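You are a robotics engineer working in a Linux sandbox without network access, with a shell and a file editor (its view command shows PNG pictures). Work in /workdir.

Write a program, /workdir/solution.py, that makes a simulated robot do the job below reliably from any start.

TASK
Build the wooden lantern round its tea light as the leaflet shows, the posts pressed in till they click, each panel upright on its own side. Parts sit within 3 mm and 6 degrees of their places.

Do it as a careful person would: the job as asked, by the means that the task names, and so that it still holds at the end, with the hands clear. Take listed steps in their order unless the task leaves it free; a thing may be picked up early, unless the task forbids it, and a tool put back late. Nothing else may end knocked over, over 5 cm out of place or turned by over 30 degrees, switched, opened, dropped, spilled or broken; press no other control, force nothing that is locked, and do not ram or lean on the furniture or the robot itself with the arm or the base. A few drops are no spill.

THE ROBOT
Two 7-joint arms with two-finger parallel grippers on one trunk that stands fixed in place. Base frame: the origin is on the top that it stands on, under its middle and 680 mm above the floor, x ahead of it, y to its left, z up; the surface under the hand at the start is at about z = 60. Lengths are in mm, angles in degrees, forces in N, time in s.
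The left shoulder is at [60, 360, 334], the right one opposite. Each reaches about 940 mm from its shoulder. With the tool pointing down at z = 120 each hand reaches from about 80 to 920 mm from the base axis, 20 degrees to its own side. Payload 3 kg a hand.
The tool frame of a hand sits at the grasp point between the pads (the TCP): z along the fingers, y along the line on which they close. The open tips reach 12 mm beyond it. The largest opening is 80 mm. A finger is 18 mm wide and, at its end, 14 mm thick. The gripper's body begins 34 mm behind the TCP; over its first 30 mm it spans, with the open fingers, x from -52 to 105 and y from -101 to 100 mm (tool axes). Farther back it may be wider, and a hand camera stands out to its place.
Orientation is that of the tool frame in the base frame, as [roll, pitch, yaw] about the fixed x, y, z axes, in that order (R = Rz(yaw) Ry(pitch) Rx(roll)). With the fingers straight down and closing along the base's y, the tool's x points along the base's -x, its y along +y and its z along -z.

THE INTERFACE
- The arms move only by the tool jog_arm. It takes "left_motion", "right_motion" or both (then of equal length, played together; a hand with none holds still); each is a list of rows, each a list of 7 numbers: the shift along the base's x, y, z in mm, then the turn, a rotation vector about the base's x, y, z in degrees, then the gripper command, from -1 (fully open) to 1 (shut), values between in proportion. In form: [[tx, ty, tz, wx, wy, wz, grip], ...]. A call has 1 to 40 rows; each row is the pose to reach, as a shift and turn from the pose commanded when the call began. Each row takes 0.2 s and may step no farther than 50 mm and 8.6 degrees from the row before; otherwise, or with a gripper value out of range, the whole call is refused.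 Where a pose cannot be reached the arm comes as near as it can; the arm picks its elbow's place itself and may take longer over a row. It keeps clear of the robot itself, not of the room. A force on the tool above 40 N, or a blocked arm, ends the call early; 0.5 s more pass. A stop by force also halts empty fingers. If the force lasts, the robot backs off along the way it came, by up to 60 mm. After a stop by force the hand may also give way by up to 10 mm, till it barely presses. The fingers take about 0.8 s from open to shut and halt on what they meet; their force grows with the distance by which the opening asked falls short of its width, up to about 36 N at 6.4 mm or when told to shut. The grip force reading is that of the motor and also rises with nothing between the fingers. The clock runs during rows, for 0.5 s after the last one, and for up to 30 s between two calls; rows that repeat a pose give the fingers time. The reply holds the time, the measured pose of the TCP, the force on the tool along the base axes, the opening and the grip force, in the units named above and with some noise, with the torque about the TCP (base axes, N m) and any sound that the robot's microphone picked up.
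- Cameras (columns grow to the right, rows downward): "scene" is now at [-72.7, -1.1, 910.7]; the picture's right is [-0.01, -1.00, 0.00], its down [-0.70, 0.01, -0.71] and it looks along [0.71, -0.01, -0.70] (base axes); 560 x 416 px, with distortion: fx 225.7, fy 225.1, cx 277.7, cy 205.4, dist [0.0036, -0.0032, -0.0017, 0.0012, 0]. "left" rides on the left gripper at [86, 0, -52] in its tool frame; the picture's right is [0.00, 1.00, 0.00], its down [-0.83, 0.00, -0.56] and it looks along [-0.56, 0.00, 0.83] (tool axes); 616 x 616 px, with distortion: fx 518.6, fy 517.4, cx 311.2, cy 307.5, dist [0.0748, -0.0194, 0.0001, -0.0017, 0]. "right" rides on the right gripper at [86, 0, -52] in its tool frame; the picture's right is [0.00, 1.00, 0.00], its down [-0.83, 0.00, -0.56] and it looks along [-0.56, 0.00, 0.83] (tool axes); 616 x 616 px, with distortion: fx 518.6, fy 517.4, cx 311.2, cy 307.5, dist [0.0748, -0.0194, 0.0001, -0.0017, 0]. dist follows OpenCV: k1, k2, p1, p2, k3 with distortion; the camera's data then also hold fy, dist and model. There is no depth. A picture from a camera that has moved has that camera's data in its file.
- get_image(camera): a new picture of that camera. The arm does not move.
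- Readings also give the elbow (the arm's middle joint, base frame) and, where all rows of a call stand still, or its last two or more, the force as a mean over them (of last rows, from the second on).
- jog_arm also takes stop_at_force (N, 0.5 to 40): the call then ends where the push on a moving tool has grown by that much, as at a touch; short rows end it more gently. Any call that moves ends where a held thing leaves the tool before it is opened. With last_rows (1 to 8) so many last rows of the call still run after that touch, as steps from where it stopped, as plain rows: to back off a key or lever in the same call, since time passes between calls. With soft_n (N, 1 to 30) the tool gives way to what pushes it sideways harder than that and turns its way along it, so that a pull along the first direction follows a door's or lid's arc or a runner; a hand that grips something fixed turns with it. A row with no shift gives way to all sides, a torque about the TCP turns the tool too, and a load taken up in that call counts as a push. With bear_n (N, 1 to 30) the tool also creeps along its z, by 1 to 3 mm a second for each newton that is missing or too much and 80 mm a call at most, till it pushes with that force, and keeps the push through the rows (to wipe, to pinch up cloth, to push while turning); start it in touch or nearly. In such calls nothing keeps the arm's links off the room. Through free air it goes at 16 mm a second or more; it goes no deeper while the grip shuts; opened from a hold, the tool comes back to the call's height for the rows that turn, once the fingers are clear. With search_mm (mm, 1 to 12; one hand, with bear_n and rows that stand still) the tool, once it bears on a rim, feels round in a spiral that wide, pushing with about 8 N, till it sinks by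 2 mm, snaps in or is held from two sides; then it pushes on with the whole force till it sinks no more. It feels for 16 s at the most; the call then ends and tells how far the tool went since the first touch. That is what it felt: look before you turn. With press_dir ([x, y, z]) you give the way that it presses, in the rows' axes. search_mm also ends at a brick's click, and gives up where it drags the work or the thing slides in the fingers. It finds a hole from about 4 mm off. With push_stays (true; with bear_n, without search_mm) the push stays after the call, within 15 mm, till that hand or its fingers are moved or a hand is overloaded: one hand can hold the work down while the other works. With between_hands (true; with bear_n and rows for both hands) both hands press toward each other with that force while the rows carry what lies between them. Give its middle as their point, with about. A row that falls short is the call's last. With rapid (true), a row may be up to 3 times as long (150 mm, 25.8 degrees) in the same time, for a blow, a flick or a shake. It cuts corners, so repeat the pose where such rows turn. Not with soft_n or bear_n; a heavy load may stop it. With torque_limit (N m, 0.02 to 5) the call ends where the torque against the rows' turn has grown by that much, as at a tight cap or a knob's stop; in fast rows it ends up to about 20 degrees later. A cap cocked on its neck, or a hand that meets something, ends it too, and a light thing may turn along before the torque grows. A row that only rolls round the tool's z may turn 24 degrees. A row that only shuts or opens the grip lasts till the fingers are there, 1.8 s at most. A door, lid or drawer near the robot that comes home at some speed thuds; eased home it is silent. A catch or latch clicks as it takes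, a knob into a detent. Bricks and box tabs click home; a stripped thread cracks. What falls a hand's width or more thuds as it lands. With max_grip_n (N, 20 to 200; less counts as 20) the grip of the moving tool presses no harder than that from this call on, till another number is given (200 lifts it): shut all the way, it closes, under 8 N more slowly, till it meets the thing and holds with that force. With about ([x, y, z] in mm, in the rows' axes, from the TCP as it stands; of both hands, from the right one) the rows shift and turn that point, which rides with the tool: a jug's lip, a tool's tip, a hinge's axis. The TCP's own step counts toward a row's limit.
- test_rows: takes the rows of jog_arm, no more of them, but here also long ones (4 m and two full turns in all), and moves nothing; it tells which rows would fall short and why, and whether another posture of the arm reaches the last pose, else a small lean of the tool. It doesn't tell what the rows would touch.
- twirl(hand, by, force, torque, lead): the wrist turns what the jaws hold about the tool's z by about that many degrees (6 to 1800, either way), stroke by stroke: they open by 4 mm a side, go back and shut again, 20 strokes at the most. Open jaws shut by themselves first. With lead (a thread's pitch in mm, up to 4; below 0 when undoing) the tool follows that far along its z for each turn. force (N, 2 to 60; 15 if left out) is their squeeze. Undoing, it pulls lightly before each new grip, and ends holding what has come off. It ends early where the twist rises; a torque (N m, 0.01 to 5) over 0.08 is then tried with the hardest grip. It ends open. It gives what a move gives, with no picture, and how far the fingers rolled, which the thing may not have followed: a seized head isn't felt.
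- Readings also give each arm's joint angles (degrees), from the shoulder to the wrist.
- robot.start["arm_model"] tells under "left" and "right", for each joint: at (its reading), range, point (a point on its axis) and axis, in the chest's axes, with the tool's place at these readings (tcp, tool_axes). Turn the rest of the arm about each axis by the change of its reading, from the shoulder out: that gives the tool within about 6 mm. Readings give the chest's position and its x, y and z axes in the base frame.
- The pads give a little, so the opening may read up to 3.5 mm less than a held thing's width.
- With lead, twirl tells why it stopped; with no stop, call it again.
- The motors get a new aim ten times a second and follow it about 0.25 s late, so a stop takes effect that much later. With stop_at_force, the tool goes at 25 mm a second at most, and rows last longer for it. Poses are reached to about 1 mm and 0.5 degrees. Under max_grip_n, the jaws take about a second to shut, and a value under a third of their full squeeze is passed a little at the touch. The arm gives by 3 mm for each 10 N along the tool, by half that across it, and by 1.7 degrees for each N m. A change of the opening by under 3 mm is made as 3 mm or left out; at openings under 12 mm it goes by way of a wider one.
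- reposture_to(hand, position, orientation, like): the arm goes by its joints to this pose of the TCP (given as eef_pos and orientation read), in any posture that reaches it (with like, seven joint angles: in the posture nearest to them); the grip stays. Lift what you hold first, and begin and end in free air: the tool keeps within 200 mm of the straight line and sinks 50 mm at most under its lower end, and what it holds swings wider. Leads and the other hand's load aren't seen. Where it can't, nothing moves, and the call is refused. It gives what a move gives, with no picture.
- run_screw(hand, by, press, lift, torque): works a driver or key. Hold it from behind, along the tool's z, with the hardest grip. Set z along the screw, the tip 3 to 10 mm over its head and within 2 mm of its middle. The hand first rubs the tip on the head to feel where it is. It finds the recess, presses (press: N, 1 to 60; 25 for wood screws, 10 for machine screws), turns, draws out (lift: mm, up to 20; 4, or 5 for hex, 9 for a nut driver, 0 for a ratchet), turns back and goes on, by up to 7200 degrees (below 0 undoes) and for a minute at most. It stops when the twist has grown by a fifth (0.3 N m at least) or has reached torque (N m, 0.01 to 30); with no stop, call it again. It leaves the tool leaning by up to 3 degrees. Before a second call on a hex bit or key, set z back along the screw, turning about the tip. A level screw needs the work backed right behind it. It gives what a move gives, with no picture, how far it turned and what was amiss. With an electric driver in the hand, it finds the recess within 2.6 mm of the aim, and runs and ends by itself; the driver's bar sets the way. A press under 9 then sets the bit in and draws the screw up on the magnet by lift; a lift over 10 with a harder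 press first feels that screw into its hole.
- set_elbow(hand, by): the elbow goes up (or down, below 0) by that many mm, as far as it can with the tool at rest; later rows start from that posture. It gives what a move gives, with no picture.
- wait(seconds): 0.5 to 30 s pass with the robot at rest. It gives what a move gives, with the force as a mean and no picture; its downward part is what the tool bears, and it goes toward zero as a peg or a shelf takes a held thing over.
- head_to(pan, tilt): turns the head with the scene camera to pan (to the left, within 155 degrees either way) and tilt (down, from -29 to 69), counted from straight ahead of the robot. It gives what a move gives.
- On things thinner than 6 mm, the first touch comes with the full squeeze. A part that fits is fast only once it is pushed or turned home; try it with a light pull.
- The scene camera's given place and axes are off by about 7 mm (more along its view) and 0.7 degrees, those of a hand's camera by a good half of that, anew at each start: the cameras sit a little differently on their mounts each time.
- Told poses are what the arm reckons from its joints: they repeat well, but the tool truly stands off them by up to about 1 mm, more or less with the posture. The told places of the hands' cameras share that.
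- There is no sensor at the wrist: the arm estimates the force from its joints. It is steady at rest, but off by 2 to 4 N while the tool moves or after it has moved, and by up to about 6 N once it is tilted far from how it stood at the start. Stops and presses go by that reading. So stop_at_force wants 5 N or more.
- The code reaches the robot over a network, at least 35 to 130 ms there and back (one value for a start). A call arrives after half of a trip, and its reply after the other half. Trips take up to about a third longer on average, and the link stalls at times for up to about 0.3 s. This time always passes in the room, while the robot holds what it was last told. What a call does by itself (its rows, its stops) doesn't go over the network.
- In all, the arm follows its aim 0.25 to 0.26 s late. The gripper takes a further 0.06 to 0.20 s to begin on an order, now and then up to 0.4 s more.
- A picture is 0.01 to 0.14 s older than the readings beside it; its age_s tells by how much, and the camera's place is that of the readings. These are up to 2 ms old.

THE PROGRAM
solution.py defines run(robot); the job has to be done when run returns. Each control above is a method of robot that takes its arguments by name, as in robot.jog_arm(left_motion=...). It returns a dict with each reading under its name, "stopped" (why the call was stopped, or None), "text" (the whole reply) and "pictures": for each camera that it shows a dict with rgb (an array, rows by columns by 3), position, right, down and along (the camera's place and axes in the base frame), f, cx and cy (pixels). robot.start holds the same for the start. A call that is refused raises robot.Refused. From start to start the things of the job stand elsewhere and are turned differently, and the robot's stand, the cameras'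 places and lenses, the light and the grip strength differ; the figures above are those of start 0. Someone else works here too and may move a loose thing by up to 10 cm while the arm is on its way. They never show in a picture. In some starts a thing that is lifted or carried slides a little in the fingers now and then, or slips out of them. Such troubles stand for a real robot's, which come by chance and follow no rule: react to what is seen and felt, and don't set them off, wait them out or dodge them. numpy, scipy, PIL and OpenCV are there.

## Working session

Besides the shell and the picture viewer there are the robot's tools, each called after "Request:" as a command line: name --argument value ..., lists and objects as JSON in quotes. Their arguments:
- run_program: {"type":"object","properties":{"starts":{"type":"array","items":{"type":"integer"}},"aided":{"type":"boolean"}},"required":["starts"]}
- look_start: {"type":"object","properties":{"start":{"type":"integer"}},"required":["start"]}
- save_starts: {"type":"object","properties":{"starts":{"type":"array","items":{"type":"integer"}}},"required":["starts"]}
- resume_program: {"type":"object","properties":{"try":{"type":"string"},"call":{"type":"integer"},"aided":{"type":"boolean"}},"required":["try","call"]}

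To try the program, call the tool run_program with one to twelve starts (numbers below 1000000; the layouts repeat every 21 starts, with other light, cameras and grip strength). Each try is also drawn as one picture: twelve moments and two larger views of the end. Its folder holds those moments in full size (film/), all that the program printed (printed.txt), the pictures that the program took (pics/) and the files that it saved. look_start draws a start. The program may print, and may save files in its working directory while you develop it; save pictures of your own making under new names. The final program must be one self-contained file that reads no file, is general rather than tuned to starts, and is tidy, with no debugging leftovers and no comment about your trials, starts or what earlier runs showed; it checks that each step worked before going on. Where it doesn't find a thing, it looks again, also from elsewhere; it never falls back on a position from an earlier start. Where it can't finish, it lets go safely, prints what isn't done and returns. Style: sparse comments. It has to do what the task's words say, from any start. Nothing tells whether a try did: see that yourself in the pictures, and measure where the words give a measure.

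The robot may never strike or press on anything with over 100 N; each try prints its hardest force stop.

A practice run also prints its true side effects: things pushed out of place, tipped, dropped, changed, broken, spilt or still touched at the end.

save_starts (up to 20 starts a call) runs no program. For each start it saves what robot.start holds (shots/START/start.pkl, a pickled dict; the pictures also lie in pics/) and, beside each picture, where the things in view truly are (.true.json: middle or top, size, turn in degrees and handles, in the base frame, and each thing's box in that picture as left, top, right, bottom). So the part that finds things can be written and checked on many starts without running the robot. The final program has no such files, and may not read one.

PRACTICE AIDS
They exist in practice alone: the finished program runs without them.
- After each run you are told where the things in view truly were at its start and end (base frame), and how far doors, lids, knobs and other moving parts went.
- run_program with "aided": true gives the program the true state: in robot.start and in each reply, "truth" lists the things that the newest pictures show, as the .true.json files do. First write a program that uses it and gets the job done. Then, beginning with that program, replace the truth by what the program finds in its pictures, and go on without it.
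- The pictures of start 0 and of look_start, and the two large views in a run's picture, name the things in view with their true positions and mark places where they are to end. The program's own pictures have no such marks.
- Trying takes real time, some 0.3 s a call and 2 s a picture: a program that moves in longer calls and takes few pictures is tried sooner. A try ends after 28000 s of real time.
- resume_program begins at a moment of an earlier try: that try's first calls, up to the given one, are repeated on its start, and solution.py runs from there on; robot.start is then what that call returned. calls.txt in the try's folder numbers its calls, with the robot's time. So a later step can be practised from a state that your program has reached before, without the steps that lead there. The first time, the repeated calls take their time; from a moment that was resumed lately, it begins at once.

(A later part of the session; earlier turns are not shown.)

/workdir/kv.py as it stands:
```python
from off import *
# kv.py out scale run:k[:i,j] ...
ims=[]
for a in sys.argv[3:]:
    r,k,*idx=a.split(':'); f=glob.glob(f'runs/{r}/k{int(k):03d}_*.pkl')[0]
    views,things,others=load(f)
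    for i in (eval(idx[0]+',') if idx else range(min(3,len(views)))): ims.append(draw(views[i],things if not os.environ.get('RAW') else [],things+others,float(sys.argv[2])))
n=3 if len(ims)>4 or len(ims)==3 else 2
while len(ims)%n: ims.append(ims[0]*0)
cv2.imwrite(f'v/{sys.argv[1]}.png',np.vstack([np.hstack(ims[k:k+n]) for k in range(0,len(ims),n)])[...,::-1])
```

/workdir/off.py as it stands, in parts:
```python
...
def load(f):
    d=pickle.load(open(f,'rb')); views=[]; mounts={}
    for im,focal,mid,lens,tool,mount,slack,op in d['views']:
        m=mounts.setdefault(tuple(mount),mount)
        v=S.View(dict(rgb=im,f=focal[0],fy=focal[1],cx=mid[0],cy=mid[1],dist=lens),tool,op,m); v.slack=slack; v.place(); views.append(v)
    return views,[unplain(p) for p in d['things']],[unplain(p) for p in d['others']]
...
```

```bash
cd /workdir && head -190 runs/028_start220/log.txt | cut -c1-200
```

```text
  #1 t2.6 jog l [  0.    0.  212.6   0.    0.    0.   -0.5] -> [602.4 184.6 479.5] F [ 0.3 -2.   0.5] w 60.00 0.00  
    KEYS {"left joints allow a turn about the tool's z of": [220.0, -100.0], "right joints allow a turn about the tool's z of": [110.0, -210.0]}
  #2 t5.1 rep r [ 412.   -607.    479.98] -> [ 413.1 -606.3  480.5] F [-0.4 -0.6  1.9] w 60.00 0.00 0.30 
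  #3 t6.8 rep l [298.48 170.   471.97] -> [297.9 169.7 471.7] F [0.9 1.1 1. ] w 60.00 0.00 0.60 
    KEYS {'right_mean force': [0.4, -0.76, 1.12], 'left_mean force': [0.78, 1.2, 0.95]}
    KEYS {'taken': ''}
  #6 t10.0 rep l [512.22 170.01 488.8 ] -> [512.7 169.8 489. ] F [ 0.3 -0.3  1.9] w 60.00 0.10 1.00 
  #9 t12.5 rep l [635.54 170.04 463.75] -> [635.3 169.9 463.9] F [ 0.6 -2.4  1.3] w 60.00 0.00 0.60 
  #12 t16.3 rep l [462.96 559.95 601.55] -> [463.6 558.9 601.6] F [0.2 0.  0.5] w 60.00 0.00 17.50 
  #15 t21.5 rep l [412.   607.   479.98] -> [412.2 607.3 479.7] F [ 1.4 -2.1  1.3] w 60.00 0.00 0.50 
  #16 t24.9 rep r [ 298.48 -170.    471.97] -> [ 298.8 -169.7  471.9] F [-0.8 -0.2  2. ] w 60.00 0.10 1.10 
  #19 t28.1 rep r [ 512.22 -170.01  488.8 ] -> [ 511.9 -170.1  488.7] F [-0.3 -0.7  1.9] w 60.00 0.00 0.50 
  #22 t30.7 rep r [ 635.54 -170.04  463.75] -> [ 636.2 -170.4  463.6] F [-1.5  0.6  3.5] w 60.00 0.10 0.70 
  #25 t34.5 rep r [ 462.97 -559.95  601.55] -> [ 464.  -558.8  601.5] F [-0.3 -1.2  2.9] w 60.00 0.10 6.00 
   find leaflet 0.95 [542.06 596.52 133.97] [-0.  0.  1.] -89.92
   find leaflet 0.64 [590.7  -28.56 134.26] [-0.  0.  1.] -95.10
   find leaflet 0.64 [590.7  -28.56 134.26] [-0.  0.  1.] -95.10
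   find post holder 0.58 [230.12 159.67  11.54] [-0. -0.  1.] -3.46
   find panel holder 0.83 [ 407.94 -277.07   11.31] [ 0. -0.  1.] 88.93
   find panel holder 0.65 [369.63 135.01  11.42] [0. 0. 1.] -83.81
   find panel holder 0.42 [401.84 143.21  10.63] [ 0. -0.  1.] -83.88
   find panel holder 0.35 [ 374.83 -276.49   11.61] [-0.  0.  1.] 88.88
   find panel holder 0.65 [369.63 135.01  11.42] [0. 0. 1.] -83.81
   find panel holder 0.42 [401.84 143.21  10.63] [ 0. -0.  1.] -83.88
   find base 0.70 [199.54 -96.49  10.61] [-0. -0.  1.] 43.34
   find roof 0.89 [ 272.82 -351.72   18.58] [ 0. -0.  1.] -22.60
   find tea light 0.78 [ 566.35 -327.45   18.83] [-0. -0.  1.] -0.00
   find tea light 0.39 [204.4  -39.06  17.49] [0. 0. 1.] -0.00
   find fir 0.72 [ 408.79 -225.59   49.01] [ 0. -0.  1.] -90.59
   find house 0.78 [ 407.21 -329.     49.27] [-0.  0.  1.] -90.98
   find house 0.59 [ 408.44 -285.83   48.55] [-0.  0.  1.] 88.17
   find star 0.81 [364.53 187.32  48.44] [0. 0. 1.] -83.61
   find heart 0.71 [375.56  84.03  49.23] [-0.  0.  1.] -83.60
   find post 0.79 [261.24 188.07  58.12] [0. 0. 1.] -2.95
   find post 0.75 [258.49 128.35  58.38] [-0. -0.  1.] -2.29
   find post 0.72 [199.31 131.92  58.7 ] [-0. -0.  1.] -4.38
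   find post 0.70 [201.96 191.41  58.29] [0. 0. 1.] -5.39
   find post 0.75 [258.49 128.35  58.38] [-0. -0.  1.] -2.29
   find post 0.72 [199.31 131.92  58.7 ] [-0. -0.  1.] -4.38
   find post 0.70 [201.96 191.41  58.29] [0. 0. 1.] -5.39
   find post 0.72 [199.31 131.92  58.7 ] [-0. -0.  1.] -4.38
   find post 0.70 [201.96 191.41  58.29] [0. 0. 1.] -5.39
   find post 0.70 [201.96 191.41  58.29] [0. 0. 1.] -5.39
table -1.38 ([-1.46  1.06  5.36  0.49 -0.36  0.14], [ 0.58 -0.51  2.69  0.45  0.06 -0.22])
  #28 t57.6 rep r [441.43 -57.61 306.36] -> [442.2 -56.3 306.1] F [-0.3 -1.4  0.1] w 60.00 0.10 2.40 
  #31 t62.4 rep r [301.44 112.67 276.97] -> [301.5 113.  276.9] F [ 0.3 -1.   1. ] w 60.00 0.00 10.80 
  #34 t66.5 rep r [ 539.27 -251.91  383.2 ] -> [ 539.6 -250.9  382.8] F [-1.2 -1.7  1.8] w 60.00 0.00 0.40 
  #35 t69.4 rep r [ 412.   -607.    479.98] -> [ 412.3 -606.6  479.5] F [0.2 0.3 2.9] w 60.00 0.00 0.20 
  #36 t72.1 rep l [391.84 180.48 297.26] -> [392.1 179.8 297.3] F [1.4 1.4 0.5] w 60.00 0.00 0.20 
  #39 t75.9 rep l [442.76  -9.56 297.26] -> [442.2  -9.7 297.3] F [ 1.6 -1.   0.8] w 60.00 0.00 0.50 
   find leaflet 0.93 [543.15 599.96 132.85] [-0. -0.  1.] -89.95
   find leaflet 0.93 [591.92 -26.66 133.41] [-0.  0.  1.] -94.99
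   find leaflet 0.93 [591.92 -26.66 133.41] [-0.  0.  1.] -94.99
   find post holder 0.74 [230.47 161.93   9.38] [ 0. -0.  1.] -3.15
   find panel holder 0.84 [ 409.23 -279.43    9.54] [0. 0. 1.] 88.95
   find panel holder 0.72 [370.55 137.56   9.47] [-0.  0.  1.] -83.96
   find panel holder 0.45 [403.42 141.08   9.39] [-0.  0.  1.] -83.96
   find panel holder 0.72 [370.55 137.56   9.47] [-0.  0.  1.] -83.96
   find panel holder 0.45 [403.42 141.08   9.39] [-0.  0.  1.] -83.96
   find base 0.88 [199.67 -97.06   5.79] [0. 0. 1.] 43.15
   find roof 0.89 [ 273.59 -354.69   17.03] [0. 0. 1.] -22.70
   find tea light 0.83 [ 567.79 -330.68   17.23] [-0.  0.  1.] 0.00
   find fir 0.76 [ 409.91 -227.41   48.02] [0. 0. 1.] -91.27
   find house 0.81 [ 407.7  -331.23   48.13] [ 0.01 -0.    1.  ] -91.22
   find house 0.45 [ 410.05 -278.76   46.67] [-0.  0.  1.] 88.06
   find star 0.81 [365.21 189.47  47.57] [-0.  0.  1.] -84.01
   find heart 0.79 [376.08  85.94  47.93] [-0.  0.  1.] -83.81
   find post 0.81 [258.87 130.4   57.  ] [-0. -0.  1.] -3.00
   find post 0.81 [261.99 190.37  56.88] [ 0. -0.  1.] -2.88
   find post 0.81 [199.03 133.57  57.02] [ 0. -0.  1.] -2.80
   find post 0.76 [202.13 193.6   56.9 ] [ 0. -0.  1.] -3.09
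   find post 0.81 [261.99 190.37  56.88] [ 0. -0.  1.] -2.88
   find post 0.81 [199.03 133.57  57.02] [ 0. -0.  1.] -2.80
   find post 0.78 [202.09 193.6   56.81] [ 0. -0.  1.] -3.14
   find post 0.81 [199.03 133.57  57.02] [ 0. -0.  1.] -2.80
   find post 0.78 [202.09 193.61  56.81] [ 0. -0.  1.] -3.15
   find post 0.78 [202.09 193.61  56.81] [ 0. -0.  1.] -3.15
table -2.04 ([-1.63  0.68  5.54  0.25 -0.21  0.21], [ 0.55 -0.79  2.82  0.27  0.06 -0.26])
leaflet [543.34 600.26  -1.44] -90 False
leaflet [592.27 -26.82  -0.87] -95 False
post holder [230.36 162.17  -1.41] -3 False
panel holder [ 409.41 -279.54   -1.75] 89 False
panel holder [370.56 137.69  -1.82] -84 False
base [199.59 -97.01  -0.5 ] 43 False
roof [ 273.68 -354.81   -0.25] -23 False
tea light [ 568.04 -330.83   -1.05] 7 False
fir [ 409.87 -227.53    3.24] -91 False
house [ 407.47 -331.28    3.35] -91 False
star [365.15 189.68   2.79] -84 False
heart [376.04  86.03   3.15] -84 False
post [258.73 130.6    4.21] -3 False
post [261.84 190.73   4.09] -3 False
post [198.69 133.87   4.24] -3 False
post [201.83 193.96   4.02] -3 False
   kept k001_survey 262
=== plan tea light 3.72 right 0 [  -7.79   16.46    2.89  130.68   29.22   41.09 -125.76] [ 0.    0.   21.36] [ 0.    0.34 -0.94] 37 
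  #42 t105.0 rep l [550.24 322.19 393.26] -> [549.9 322.2 393.6] F [ 2.3 -0.4  1.1] w 60.00 0.00 1.80 
  #43 t107.3 rep l [412.   607.   479.98] -> [411.7 607.3 480.1] F [ 0.8 -1.9  0.1] w 60.00 0.00 0.30 
  #44 t108.6 jog r [ 0.   0.   0.   0.   0.   0.  -0.4] -> [ 412.2 -606.7  479.5] F [0.1 0.1 3.3] w 55.90 0.00  
  #45 t111.5 rep r [ 572.7  -368.16  123.67] -> [ 572.6 -367.9  123. ] F [-2.1 -1.8  2.6] w 55.90 0.00 1.90 
   kept k002_pick 262
track tea light 0.84 74 [-0.35  3.52  0.55  0.04  0.02  0.  ] [ 567.69 -327.3    -0.5 ] 7.12
  #48 t115.5 jog r [ -2.44  20.68 -46.08  -0.02  -0.28   0.12  -0.4 ] -> [ 570.6 -347.3   77.9] F [-1.3 -0.8  2. ] w 55.90 0.20  
   kept k003_pick 262
track tea light 0.75 72 [ 0.2  -0.76  0.94  0.07  0.01 -0.  ] [ 567.89 -328.07    0.44] 7.12
  #51 t118.9 jog r [ -1.4    9.84 -29.91   0.09   0.21   0.09  -0.4 ] -> [ 569.  -337.4   47.8] F [-1.1 -2.5  1.5] w 55.90 0.00  
   kept k004_pick 262
track tea light 0.59 72 [ 0.08 -0.2   0.33  0.08  0.02 -0.  ] [ 567.97 -328.26    0.77] 7.12
  #54 t121.9 jog r [ -0.94   7.8  -22.22   0.16   0.23  -0.41  -0.4 ] -> [ 568.4 -329.6   25.1] F [-1.  -0.7  1.5] w 55.90 0.20  
  #55 t123.1 jog r [-0.42  1.27 -2.97  0.04 -0.35  0.18 -0.4 ] -> [ 567.3 -328.2   22.6] F [-0.6 -0.8  2.5] w 55.90 0.10  
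  #56 t124.0 jog r [ 0.68 -0.13 -0.47  0.07  0.22  0.19 -0.4 ] -> [ 568.1 -328.7   22.1] F [-0.2 -1.3  3. ] w 55.90 0.00  
  #57 t125.7 jog r [0. 0. 0. 0. 0. 0. 1.] -> [ 568.1 -328.7   22. ] F [-0.7 -1.6  2.9] w 36.70 18.30  
  #58 t127.3 jog r [ 0.  0. 50.  0.  0.  0.  1.] -> [ 568.3 -328.6   72.3] F [-0.6 -0.5  2.8] w 36.70 18.40  
  #59 t129.7 jog r [ 0.    0.   99.12  0.    0.    0.    1.  ] -> [ 567.9 -329.3  170.9] F [ 0.3 -1.   2.6] w 36.70 18.30  
  #60 t131.2 rep r [ 517.43 -332.11  270.93] -> [ 517.2 -332.1  270.8] F [ 0.3 -1.8  1.9] w 36.70 18.20 0.20 
  #61 t132.5 rep r [199.72 -96.63 150.73] -> [ 484.9 -266.6  249.7] F [-0.3  0.5  2.4] w 10.70 0.00 64.90 stopped (right hand): the held thing left the tool; the commanded pose is now the measured one
    KEYS {'heard': 'thud', 'stopped (right hand)': 'the held thing left the tool; the commanded pose is now the measured one'}
    TEXT heard: thud
    TEXT stopped (right hand): the held thing left the tool; the commanded pose is now the measured one
!!! TROUBLE the tea light slipped out of the fingers 
  #62 t133.7 jog r [0.   0.   0.   0.   0.   0.   0.36] -> [ 486.  -268.6  250. ] F [ 1.9 -0.5  2.4] w 25.30 0.10  
  #63 t136.3 rep r [ 464.44 -231.12  306.76] -> [ 464.8 -231.1  306.7] F [-0.4 -1.2 -0.1] w 25.30 0.10 1.30 
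  #66 t139.8 rep r [ 423.08 -415.21  260.99] -> [ 422.7 -415.1  260.4] F [-1.1 -2.2  2.2] w 25.30 0.00 0.30 
  #69 t144.9 rep r [ 463.62 -106.42  260.99] -> [ 463.2 -106.1  261.3] F [-0.3 -1.1  1. ] w 25.30 0.00 3.30 
  #72 t148.5 rep r [ 546.36 -415.21  300.99] -> [ 546.2 -415.3  301.2] F [-2.8 -0.5  2. ] w 25.30 0.10 1.00 
  #73 t149.4 rep r [ 546.36 -415.21  260.99] -> [ 546.1 -415.7  260.8] F [-1.2 -1.4  1.5] w 25.30 0.00 1.40 
   review leaflet 0.75 99 [-0.14  1.2   0.1  -0.02 -0.06  0.21]
   review panel holder 0.57 504 [-0.01  1.03  1.72 -0.17 -0.06 -0.17]
   review panel holder 0.78 120 [-3.59  3.43  0.06  0.05  0.    0.34]
   review base 0.86 194 [-3.03  2.02  0.55  0.07  0.12  0.22]
   review roof 0.74 281 [ 0.54  0.49  1.63 -0.07  0.06 -0.1 ]
   review fir 0.75 617 [ 0.37  0.51  1.05  0.   -0.04 -0.01]
   review house 0.73 633 [ 0.62  0.43  1.26  0.02 -0.11 -0.07]
   review star 0.80 124 [-4.14  6.03 -0.01  0.    0.02  0.34]
   review heart 0.83 138 [-3.03  3.59  0.06 -0.02  0.04  0.27]
   review post 0.84 97 [-4.49  5.55  0.06 -0.01  0.01  1.25]
   kept k005_round 262
   find tea light 0.28 [ 491.28 -145.91   22.04] [ 0.99 -0.11  0.03] 83.40
  #76 t160.4 rep r [ 412.   -607.    479.98] -> [ 411.9 -606.9  479.9] F [-0.4 -1.7  2.1] w 25.30 0.00 0.60 
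  #77 t163.7 rep l [627.11  35.41 442.68] -> [627.1  34.9 442.5] F [ 0.5 -1.4  0.1] w 60.00 0.20 2.60 
  #78 t165.1 rep l [ 455.58 -166.52  160.84] -> [ 454.9 -166.3  160.4] F [ 0.4 -0.9  2.7] w 60.00 0.10 1.60 
  #81 t169.3 rep l [ 453.65 -124.19  160.16] -> [ 453.7 -124.3  160.2] F [ 0.8 -2.3  0.4] w 60.00 0.00 0.80 
  #84 t173.5 rep l [ 424.75 -157.67  150.1 ] -> [ 425.  -157.5  150.3] F [ 0.9 -1.3 -2.3] w 60.00 0.20 0.40 
   ends (0.25) 1.00 0.19 [ 491.42 -147.05   23.08]
   kept k006_close 262
  #87 t185.8 rep l [655.82 341.76 589.12] -> [655.3 342.9 589.2] F [-0.7 -4.5  1. ] w 60.00 0.10 1.30 
  #88 t188.4 rep l [412.   607.   479.98] -> [412.  606.9 479.5] F [ 1.3 -2.3  1.8] w 60.00 0.10 0.20 
  #89 t190.5 rep r [ 569.07 -266.25  306.  ] -> [ 569.1 -264.9  306.1] F [-0.1 -0.7  1.6] w 25.30 0.00 8.10 
  #92 t195.7 rep r [535.94 -38.06 287.75] -> [535.7 -37.6 287.9] F [-0.3 -0.1  1.4] w 25.30 0.00 1.70 
  #95 t200.0 rep r [ 452.91 -394.11  300.99] -> [ 453.  -394.1  300.7] F [0.9 0.8 1.5] w 25.30 0.10 0.80 
  #96 t200.9 rep r [ 452.91 -394.11  260.99] -> [ 453.5 -393.3  261.2] F [ 0.5 -0.4  2.2] w 25.30 0.10 0.90 
  #99 t205.9 rep r [ 463.62 -236.42  260.99] -> [ 463.8 -236.5  261. ] F [-0.9 -1.8  1.9] w 25.30 0.20 1.10 
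   review leaflet 0.68 69 [-0.3   0.27  0.61 -0.18 -0.18 -0.3 ]
   review panel holder 0.76 410 [-0.2   0.74  1.42 -0.07 -0.04  0.  ]
   review panel holder 0.91 121 [ 0.57  0.47  0.36 -0.05  0.01 -0.28]
   review base 0.85 264 [-0.04  0.72  0.34  0.02  0.07  0.07]
   review roof 0.86 444 [ 0.48  0.47  1.23 -0.07  0.04 -0.07]
   review fir 0.75 408 [ 0.48  0.62  1.07 -0.01  0.01  0.47]
   review house 0.72 452 [ 0.99  0.38  1.53 -0.06 -0.09  0.36]
   review heart 0.82 101 [-1.25  0.15  0.35  0.    0.02  2.64]
   kept k007_round 262
   find tea light 0.39 [ 594.61 -497.18   37.78] [ 0.98 -0.19 -0.09] 78.82
   find tea light 0.37 [ 490.   -117.46    8.3 ] [-0.99  0.09  0.07] -94.91
  #102 t215.0 rep r [ 567.62 -429.51  212.95] -> [ 568.1 -430.   212.3] F [-0.5 -0.4  1.1] w 25.30 0.10 10.40 
  #103 t216.1 rep r [ 624.03 -437.24  172.95] -> [ 624.1 -437.7  171.9] F [-1.5 -0.5  0.5] w 25.30 0.20 0.40 
  #106 t220.3 rep r [ 593.6  -480.58  182.56] -> [ 593.1 -480.9  182.5] F [ 1.7 -0.5  2.3] w 25.30 0.00 0.40 
  #109 t224.4 rep r [ 572.89 -442.38  175.9 ] -> [ 573.1 -442.6  175.6] F [-1.2 -1.1  1.1] w 25.30 0.10 3.90 
   ends (0.21) 0.47 0.07 [ 595.76 -496.42   37.02]
   kept k008_close 262
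  #112 t233.0 rep r [ 582.1  -453.25  423.13] -> [ 581.6 -453.5  423.1] F [-0.3 -1.5 -0.7] w 25.30 0.00 0.90 
  #113 t235.7 rep r [438.26 -81.87 138.76] -> [438.5 -82.  139.6] F [ 0.2 -2.  -1.9] w 25.30 0.20 2.90 
  #116 t241.0 rep r [467.68 -70.6  143.46] -> [467.7 -70.1 143.6] F [-1.7 -1.3 -0.3] w 25.30 0.10 1.40 
  #119 t245.2 rep r [468.1  -75.88 136.1 ] -> [468.2 -75.8 136. ] F [-0.9 -0.9  0.9] w 25.30 0.00 2.60 
  #120 t248.0 rep r [446.55 -65.72 136.36] -> [446.2 -66.2 136.1] F [0.2 0.3 0.2] w 25.30 0.10 2.60 
   ends (0.26) 0.46 0.09 [ 490.25 -117.91    6.16]
   kept k009_close 262
  #123 t255.2 rep r [445.66 -65.95 176.19] -> [446.  -66.5 176.2] F [-0.8  0.   0.4] w 25.30 0.10 0.20 
  #124 t258.3 rep r [ 412.   -607.    479.98] -> [ 411.3 -607.4  479.6] F [-0.8  0.   1.7] w 25.30 0.00 0.30 
  #125 t260.9 rep l [298.48 170.   471.97] -> [298.4 169.9 471.6] F [2.  1.2 0.2] w 60.00 0.00 0.40 
  #128 t264.1 rep l [512.22 170.01 488.8 ] -> [512.7 170.2 488.6] F [ 0.3 -1.2 -0.2] w 60.00 0.00 0.90 
  #131 t266.8 rep l [635.54 170.04 463.75] -> [635.6 170.1 463.7] F [-0.8 -2.5  1.1] w 60.00 0.10 0.20 
  #134 t269.9 rep l [462.96 559.95 601.55] -> [462.4 560.9 601.6] F [ 1.  -1.   0.1] w 60.00 0.10 17.40 
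  #137 t273.2 rep l [412.   607.   479.98] -> [412.  607.4 479.9] F [ 2.1 -1.1  1.9] w 60.00 0.10 0.20 
  #138 t275.8 rep r [ 298.48 -170.    471.97] -> [ 297.9 -169.4  471.5] F [-0.1  0.2  3.3] w 25.30 0.10 0.80 
  #141 t279.0 rep r [ 512.22 -170.01  488.8 ] -> [ 512.3 -169.6  488.6] F [-1.8 -1.7  2.9] w 25.30 0.10 0.30 
  #144 t281.5 rep r [ 635.54 -170.04  463.75] -> [ 635.7 -170.3  463.7] F [-1.8 -1.2  1.4] w 25.30 0.00 1.10 
  #147 t284.7 rep r [ 462.97 -559.95  601.55] -> [ 462.7 -560.6  601.8] F [-0.6  1.6  1.3] w 25.30 0.10 8.50 
   review leaflet 0.94 87 [-0.25 -0.25  0.6   0.01 -0.02  0.03]
   review leaflet 0.93 159 [-0.11 -0.29  0.62 -0.04 -0.08 -0.05]
   review post holder 0.64 377 [ 0.13 -0.75 -0.98  0.12 -0.01 -0.16]
```

View /workdir/runs/028_start220/film.png

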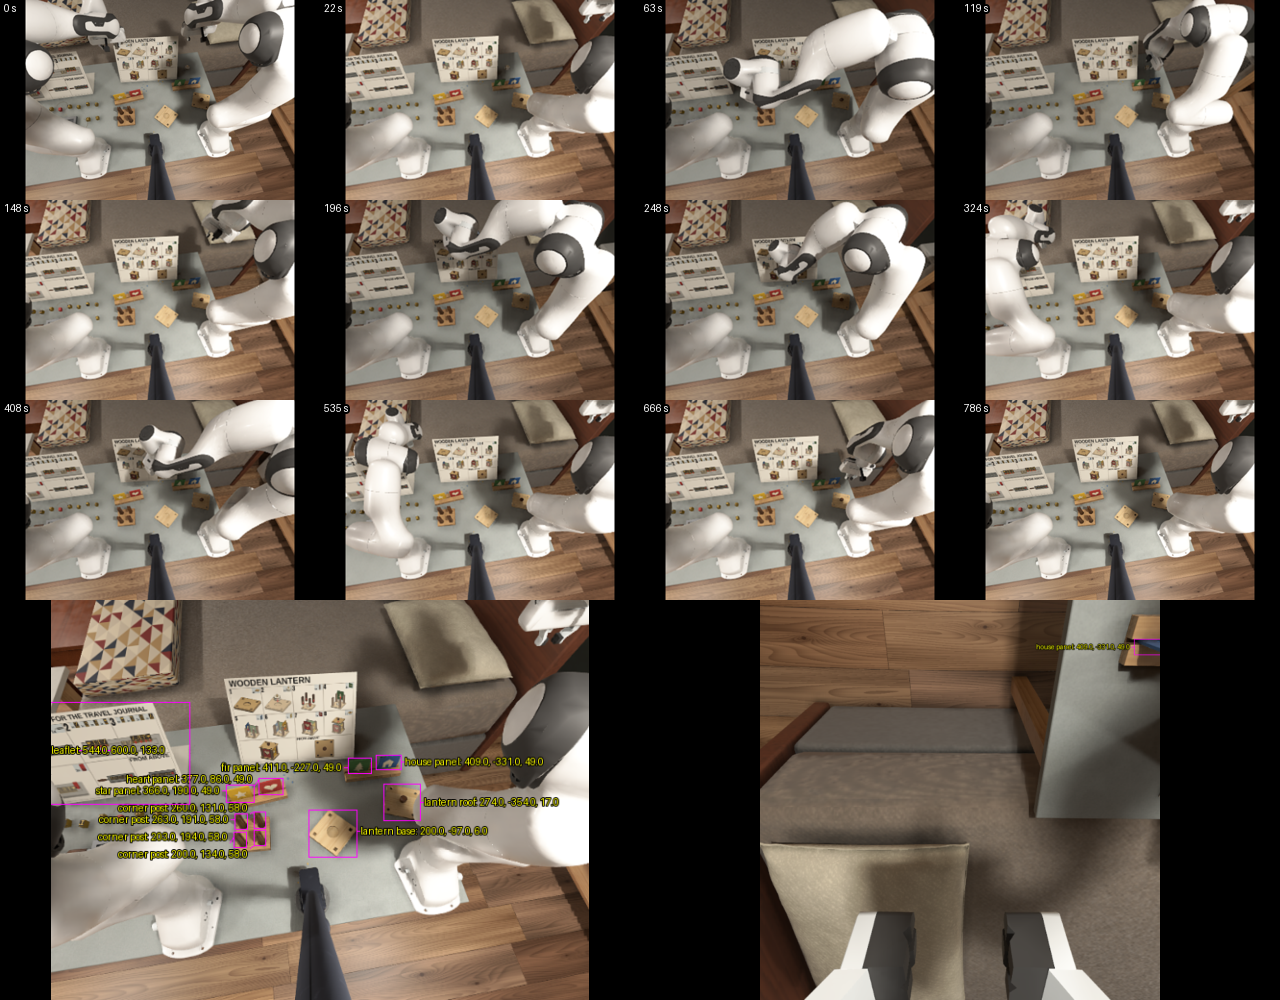

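```bash
cd /workdir && python - <<'E'
from off import *
for k in (5,7,10):
    f=glob.glob(f'runs/028_start220/k{k:03d}_*.pkl')[0]
    views,things,others=load(f)
    print(k,len(views))
E
RAW=1 python kv.py a 0.8 028_start220:5:0,1,2 028_start220:7:0,1,2; ls runs/028_start220/film | head -20
```

```text
5 4
7 4
10 8
00_0s.png
01_22s.png
02_63s.png
03_119s.png
04_148s.png
05_196s.png
06_248s.png
07_324s.png
08_408s.png
09_535s.png
10_666s.png
11_786s.png
```

View /workdir/v/a.png

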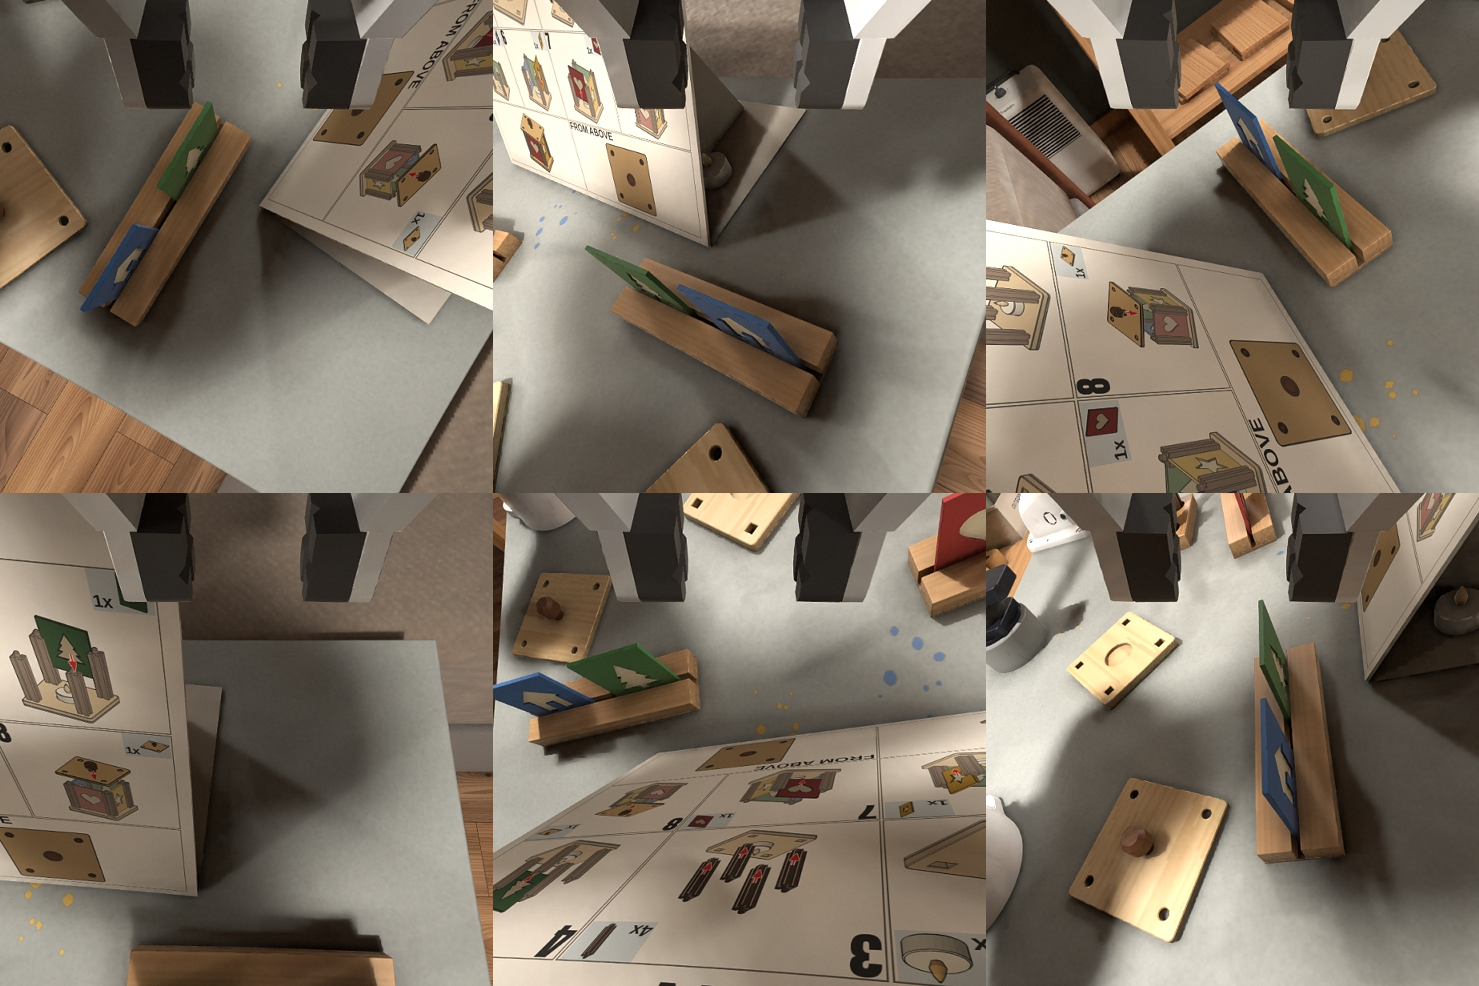

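```bash
cd /workdir && cat src/a_head.py src/f_motion.py
```

```text
"""Builds the wooden lantern: tea light, four posts, four panels, roof."""
import collections
import functools
import itertools

import cv2
import numpy as np
from scipy.ndimage import gaussian_filter, gaussian_filter1d, map_coordinates, maximum_filter
from scipy.sparse.csgraph import dijkstra
from scipy.spatial import cKDTree
from scipy.spatial.distance import cdist
from scipy.spatial.transform import Rotation

X, Y, Z = np.eye(3)
HANDS = ("left", "right")
CAMERA = np.array([[0, -0.8266, -0.5628, 86], [1, 0, 0, 0], [0, -0.5628, 0.8266, -52], [0, 0, 0, 1]])
DOWN = np.diag([-1.0, 1.0, -1.0])


class Trouble(Exception):
    """A step went wrong in a way that another attempt may mend."""


class Blocked(Trouble):
    """The planned way is barred; a part in hand has to be set down and taken afresh."""


# ---------------------------------------------------------------- poses

def turn(vector):
    return Rotation.from_rotvec(np.asarray(vector, float), degrees=True).as_matrix()


def turn_of(matrix):
    return Rotation.from_matrix(matrix).as_rotvec(degrees=True)


def pose(at=(0, 0, 0), yaw=0.0, axes=None):
    T = np.eye(4)
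    T[:3, :3] = turn(Z * yaw) if axes is None else axes
    T[:3, 3] = at
    return T


def shifted(T, by):
    T = T.copy()
    T[..., :3, 3] += by
    return T


def nudged(T, twist):
    return pose(T[:3, 3] + twist[:3], axes=turn(twist[3:]) @ T[:3, :3])


def offset(A, B):
    """The shift and turn that lead from pose A to pose B."""
    return np.r_[B[:3, 3] - A[:3, 3], turn_of(B[:3, :3] @ A[:3, :3].T)]


def apply(T, points):
    return np.asarray(points) @ T[:3, :3].T + T[:3, 3]


def yaw_of(T):
    return np.degrees(np.arctan2(T[1, 0], T[0, 0]))


def lean_of(T):
    return np.degrees(np.arccos(np.clip(T[2, 2], -1, 1)))


def wrap(angle, period=360.0):
    return (angle + period / 2) % period - period / 2


inv = np.linalg.inv
norm = np.linalg.norm


# ---------------------------------------------------------------- moving the arms

MAST = np.array([[0, 0, 20, 62], [0, 0, 90, 62], [0, 0, 160, 55], *[[-30, 0, z, 45] for z in range(220, 900, 60)]])
JOINT_WEIGHTS = np.array([1.5, 1.5, 1, 1, 0.5, 0.5, 0.4])
FULL_SQUEEZE = 200


class Obstacles:
    """All that one arm has to keep clear of."""

    def __init__(self, arm, things, other_q):
        other, column = arm.other.chain, arm.chain.link_of == 0
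        hand = Thing("hand", other.forward(other_q[None])[0], arm.other.shape)
        self.chain, self.floor = arm.chain, arm.world.z
        self.cloud = np.vstack([thing.cloud for thing in [*things, hand]])
        self.tree = cKDTree(self.cloud)
        self.balls = np.vstack([MAST[:, :3], other.spheres(other_q[None])[0], self.chain.balls[column]])
        self.radii = np.r_[MAST[:, 3], other.radii, self.chain.radii[column]]

    def from_boxes(self, tools, boxes):
        """For each tool pose and each box that rides on the tool: the gap to the nearest obstacle, up to 50 mm."""
        centres, radii = np.vstack([self.cloud, self.balls]), np.r_[np.zeros(len(self.cloud)), self.radii]
        low, high = (boxes[:, :3] - boxes[:, 3:]).min(0) - 50, (boxes[:, :3] + boxes[:, 3:]).max(0) + 50
        gaps = np.minimum(50, tools[:, 2, :3] @ boxes[:, :3].T - np.abs(tools[:, 2, :3]) @ boxes[:, 3:].T
                          + tools[:, 2, 3:] - self.floor)
        centres, bounds = np.ascontiguousarray(centres.T), (high - low)[:, None] / 2 + radii
        for gap, T in zip(gaps, tools):
            local = T[:3, :3].T @ (centres - T[:3, 3:])
            near = (np.abs(local - (low + high)[:, None] / 2) < bounds).all(0)
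            outside = np.maximum(np.abs(local[:, near] - boxes[:, :3, None]) - boxes[:, 3:, None], 0)
            gap[:] = np.minimum(gap, (norm(outside, axis=1) - radii[near]).min(1, initial=50))
        return gaps

    def from_arm(self, q):
        moving = self.chain.link_of > 0
        centres, radii = self.chain.spheres(q)[:, moving], self.chain.radii[moving]
        gaps = np.minimum(self.tree.query(centres, distance_upper_bound=130)[0], centres[..., 2] - self.floor)
        robot = cdist(centres.reshape(-1, 3), self.balls).reshape(len(q), len(radii), -1) - self.radii
        robot[:, self.chain.link_of[moving] < 4, -4:] = np.inf
        return (np.minimum(gaps, robot.min(2)) - radii).min(1)

    def from_all(self, q, boxes):
        return np.minimum(self.from_boxes(self.chain.forward(q), boxes).min(1), self.from_arm(q))

    def stations(self, path, opening):
        """For each of many paths, given as arrays of tool poses: its cost, and the posture to start it from."""
        shape = path[0].shape[:-2]
        path, opening = np.array(path).reshape(len(path), -1, 4, 4), np.broadcast_to(opening, shape).ravel()
        count = path.shape[1]
        q = np.vstack([self.chain.seeds(path[0], swivel) for swivel in (0, -40, 40)])
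        cost, alive = np.repeat([0, 0.2, 0.2], count), np.arange(3 * count)
        for k, poses in enumerate(path):
            q, short = self.chain.solve(poses[alive % count], q)
            gap = self.from_arm(q)
            barred = (short > 1) | (gap < 8)
            cost[alive] += (self.chain.strain(q) + 5 * ramp(gap, 45, 8) ** 2) / len(path) + 99 * barred
            if k == 0:
                start = q.copy()
            q, alive = q[cost[alive] < 15], alive[cost[alive] < 15]
            if not len(alive):
                break
        best = cost.reshape(3, count).argmin(0) * count + np.arange(count)
        cost, start = cost[best], start[best]
        for k in np.nonzero(cost < 15)[0]:
            gaps = self.from_boxes(path[:, k], hand_shape(round(opening[k])).boxes).min(0)
            body, fingers = gaps[:2].min(), gaps[2:].min()
            cost[k] += 3 * ramp(body, 16, 3) ** 2 + 2 * ramp(fingers, 4, 0) + 99 * (body < 3 or fingers < 0.8)
        return np.where(cost < 15, cost, np.inf).reshape(shape), start.reshape(*shape, 7)

    def waypoints(self, ends, boxes):
        """Free postures above and between two postures."""
        chain, rng = self.chain, np.random.default_rng(0)
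        moves = list(itertools.product((0, 1), (40, 100, 170, 250), (0, 0.1, 0.25)))
        tools = chain.forward(ends[[end for end, _, _ in moves]])
        for T, (_, rise, inward) in zip(tools, moves):
            T[:3, 3] += rise * Z + inward * (chain.shoulder - T[:3, 3]) * [1, 1, 0]
        raised = chain.solve(tools, ends[[end for end, _, _ in moves]])[0]
        pairs = raised[rng.integers(len(raised), size=(2, 500))]
        strewn = pairs[0] + rng.random((500, 1)) * (pairs[1] - pairs[0]) + rng.normal(size=(500, 7)) * 22
        at = chain.forward(strewn)[:, :3, 3]
        strewn = strewn[(at[:, 0] > 200) & (at[:, 0] < 800) & (np.abs(at[:, 1]) < 620) & (at[:, 2] < self.floor + 620)]
        strewn = strewn[(chain.strain(strewn) < 8) & (self.from_all(strewn, boxes) > 28)]
        return np.vstack([raised[chain.strain(raised) < 20], strewn[:90]])

    def route(self, start, goal, boxes):
        """Postures that lead from start to goal with as much room as can be had."""
        nodes = ends = np.array([start, goal])
        at_ends = self.from_all(ends, boxes)

        @functools.cache
        def room(i, j):
            q = np.linspace(nodes[i], nodes[j], 2 + int(np.abs((nodes[j] - nodes[i]) * JOINT_WEIGHTS).max() / 3))
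            gaps = self.from_all(q, boxes)
            excused = gaps > (at_ends - 2 + 0.6 * np.abs((q[:, None] - ends) * JOINT_WEIGHTS).max(2)).min(1)
            return gaps[~excused].min(initial=50)

        if room(0, 1) > 28:
            return [goal]
        nodes = np.vstack([ends, self.waypoints(ends, boxes)])
        for needed in 28, 15, 8:
            lengths = cdist(nodes * JOINT_WEIGHTS, nodes * JOINT_WEIGHTS) + 25
            for _ in range(250):
                after, way = dijkstra(lengths, indices=1, return_predecessors=True)[1], [0]
                if after[0] < 0:
                    break
                while way[-1] != 1 and room(*sorted((way[-1], after[way[-1]]))) > needed:
                    way.append(after[way[-1]])
                if way[-1] == 1:
                    return nodes[way[1:]]
                lengths[way[-1], after[way[-1]]] = lengths[after[way[-1]], way[-1]] = 0
        raise Trouble("there is no clear way for the arm")


class Link:
    """The robot, with its newest readings."""

    def __init__(self, robot):
        self.robot, self.reply, self.clicks = robot, robot.start, 0

    @property
    def stopped(self):
        return bool(self.reply["stopped"])

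    def call(self, name, **arguments):
        try:
            self.reply = getattr(self.robot, name)(**arguments)
        except self.robot.Refused as refusal:
            raise Trouble(f"{name} was refused: {refusal}") from refusal
        self.clicks += any(word in str(self.reply.get("heard")) for word in ("snap", "click"))
        return self.reply


class Arm:
    def __init__(self, link, hand, world):
        self.link, self.hand, self.world = link, hand, world
        self.chain = Chain(link.reply, hand)
        self.side = np.sign(self.chain.shoulder[1])
        self.mount, self.squeeze = np.zeros(6), -1.0
        self.home = self.posture(pose([412, self.side * 607, 480], axes=DOWN))
        self.other = self.load = self.grip = self.hold = None

    @property
    def tool(self):
        return tool_reading(self.link.reply, self.hand)

    @property
    def q(self):
        return np.array(self.link.reply[self.hand + "_joint angles"], float)

    @property
    def width(self):
        return self.link.reply[self.hand + "_width"]

    @property
    def force(self):
        return np.array(self.link.reply[self.hand + "_ft_force"])

    @property
    def shape(self):
        return hand_shape(round(self.width))

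    def obstacles(self, *left_out):
        """What will be in the way once the other arm is parked."""
        return Obstacles(self, self.world.but(self.load, self.other.load, *left_out), self.other.home)

    def surroundings(self):
        return Obstacles(self, self.world.but(self.load), self.other.q)

    def boxes(self):
        if not self.load:
            return self.shape.boxes
        points = apply(self.grip, self.load.shape.cloud)
        return np.vstack([self.shape.boxes, boxes_between(points.min(0), points.max(0))])

    def carry(self):
        if self.load:
            self.load.T = self.tool @ self.grip
        for arm in self, self.other:
            if arm.load and arm.width < arm.hold - 2.5:
                load, arm.load = arm.load, None
                load.lost = load.fallen = True
                raise Trouble(f"the {load.kind} slipped out of the fingers")

    def move(self, shift=(0, 0, 0), spin=(0, 0, 0), step=25.0, rest=0, **options):
        """One straight move; gives by how much it fell short."""
        twist, before = np.r_[shift, spin].astype(float), self.tool
        n = int(np.clip(np.ceil(max(norm(shift) / step, norm(spin) / 5)), 1, 40 - rest))
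        rows = [[*(twist * min(k / n, 1)).round(3).tolist(), self.squeeze] for k in range(1, n + 1 + rest)]
        self.link.call("jog_arm", **{self.hand + "_motion": rows}, **options)
        self.carry()
        return offset(self.tool, nudged(before, twist))

    def go(self, goal, within=2.0, step=5.0):
        """Moves through free air, stopping at any touch, till the tool reads this near to the goal."""
        for _ in range(3):
            miss = offset(self.tool, goal)
            if norm(miss[:3]) < within and norm(miss[3:]) < within / 2:
                return
            short = self.move(miss[:3], miss[3:], step, stop_at_force=10)
            if self.link.stopped or norm(short[:3]) > 5:
                raise Blocked(f"the {self.hand} hand did not get through: {self.link.reply['stopped']}")

    def open(self, opening):
        self.squeeze = 1 - min(opening, 80) / 40
        if abs(self.width - min(opening, 80)) > 1:
            self.move()

    def shut(self, force=FULL_SQUEEZE):
        self.squeeze = 1.0
        self.move(rest=2, max_grip_n=force)

    def let_go(self):
        self.load = None
        self.open(self.width + 15)

    def look(self):
        self.link.call("wait", seconds=0.5)
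        self.carry()
        picture = self.link.robot.get_image(camera=self.hand)["pictures"][self.hand]
        return View(picture, self.tool, self.width, self.mount)

    def swing(self, q):
        """Goes by the joints, in pieces where the tool would stray far from a straight line."""
        start = self.q
        tools, sweep = self.chain.forward(np.linspace(start, q, 15)), np.abs(q - start).max()
        at, goal = tools[:, :3, 3], tools[-1]
        stray, dip = norm(at - np.linspace(at[0], at[-1], 15), axis=1).max(), at[[0, -1], 2].min() - at[:, 2].min()
        if stray > 120 or dip > 30 or sweep > 170:
            self.swing((start + q) / 2)
            return self.swing(q)
        if sweep < 1:
            return
        try:
            angles = Rotation.from_matrix(goal[:3, :3]).as_euler("xyz", degrees=True)
            self.link.call("reposture_to", hand=self.hand, position=goal[:3, 3].tolist(), orientation=angles.tolist(),
                           like=q.tolist())
        except Trouble:
            for T in tools[2::3]:
                self.go(T, 4, 25)
        self.carry()
        if self.link.stopped:
            way = offset(*self.chain.forward(np.array([self.q, self.q + 0.02 * (q - start)])))[:3]
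            way *= 40 / (norm(way) + 1e-6)
            self.world.things.append(Thing("obstacle", shifted(self.tool, way), self.shape))
            self.move(-way, step=5, stop_at_force=10)
            raise Trouble(f"the {self.hand} arm met something that it did not know of")

    def travel(self, goal):
        for q in self.surroundings().route(self.q, goal, self.boxes()):
            self.swing(q)

    def rise(self):
        """Goes straight up till the hand and its load are above the parts."""
        boxes, T = self.boxes(), self.tool
        lowest = (T[2, 3] + boxes[:, :3] @ T[2, :3] - boxes[:, 3:] @ np.abs(T[2, :3])).min()
        if lowest < self.world.z + 130:
            self.move(Z * (self.world.z + 140 - lowest), step=12)

    def withdraw(self, by=60):
        self.move(-by * self.tool[:3, 2], step=5, stop_at_force=10)

    def posture(self, T):
        return self.chain.solve(T[None], self.chain.seeds(T[None], 0), 40)[0][0]

    def park(self):
        if np.abs(self.q - self.home).max() > 8:
            self.travel(self.home)

    def viewpoint(self, point, distance, unlike):
        """The cost and posture of the best view of a point, with the hand turned unlike it was for the given views."""
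        tools = []
        for yaw, pitch, roll in itertools.product(range(0, 360, 30), (0, 17, 34), (0, -22, 22)):
            R = turn(Z * yaw) @ DOWN @ turn(Y * pitch) @ turn(X * roll)
            tools.append(pose(point - R @ (CAMERA[:3, 3] + distance * CAMERA[:3, 2]), axes=R))
        tools, obstacles = np.array(tools), self.obstacles()
        sights = (tools @ CAMERA)[:, :3, 2]
        cost, q = obstacles.stations([tools], self.width)
        cost += 3 * (1 + sights[:, 2]) + np.abs(q - self.q).max(1) / 200
        cost += 9 * ramp(obstacles.from_boxes(tools, self.boxes()).min(1), 50, 15)
        sight_lines = point - sights[:, None] * np.linspace(70, distance, 12)[:, None]
        cost += 6 * (obstacles.tree.query(sight_lines)[0].min(1) < 15)
        for view in unlike:
            cost += 2 * ramp(tools[:, :3, 1] @ view.tool[:3, 1], 0, 1) + 3 * ramp(sights @ view.T[:3, 2], 0.75, 1)
        return cost.min(), q[cost.argmin()]

    def look_at(self, point, distance, unlike=()):
        self.other.park()
        cost, q = self.viewpoint(point, distance, unlike)
        if not np.isfinite(cost):
            raise Trouble(f"the {self.hand} hand cannot get a view there")
        self.travel(q)
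        return self.look()
```

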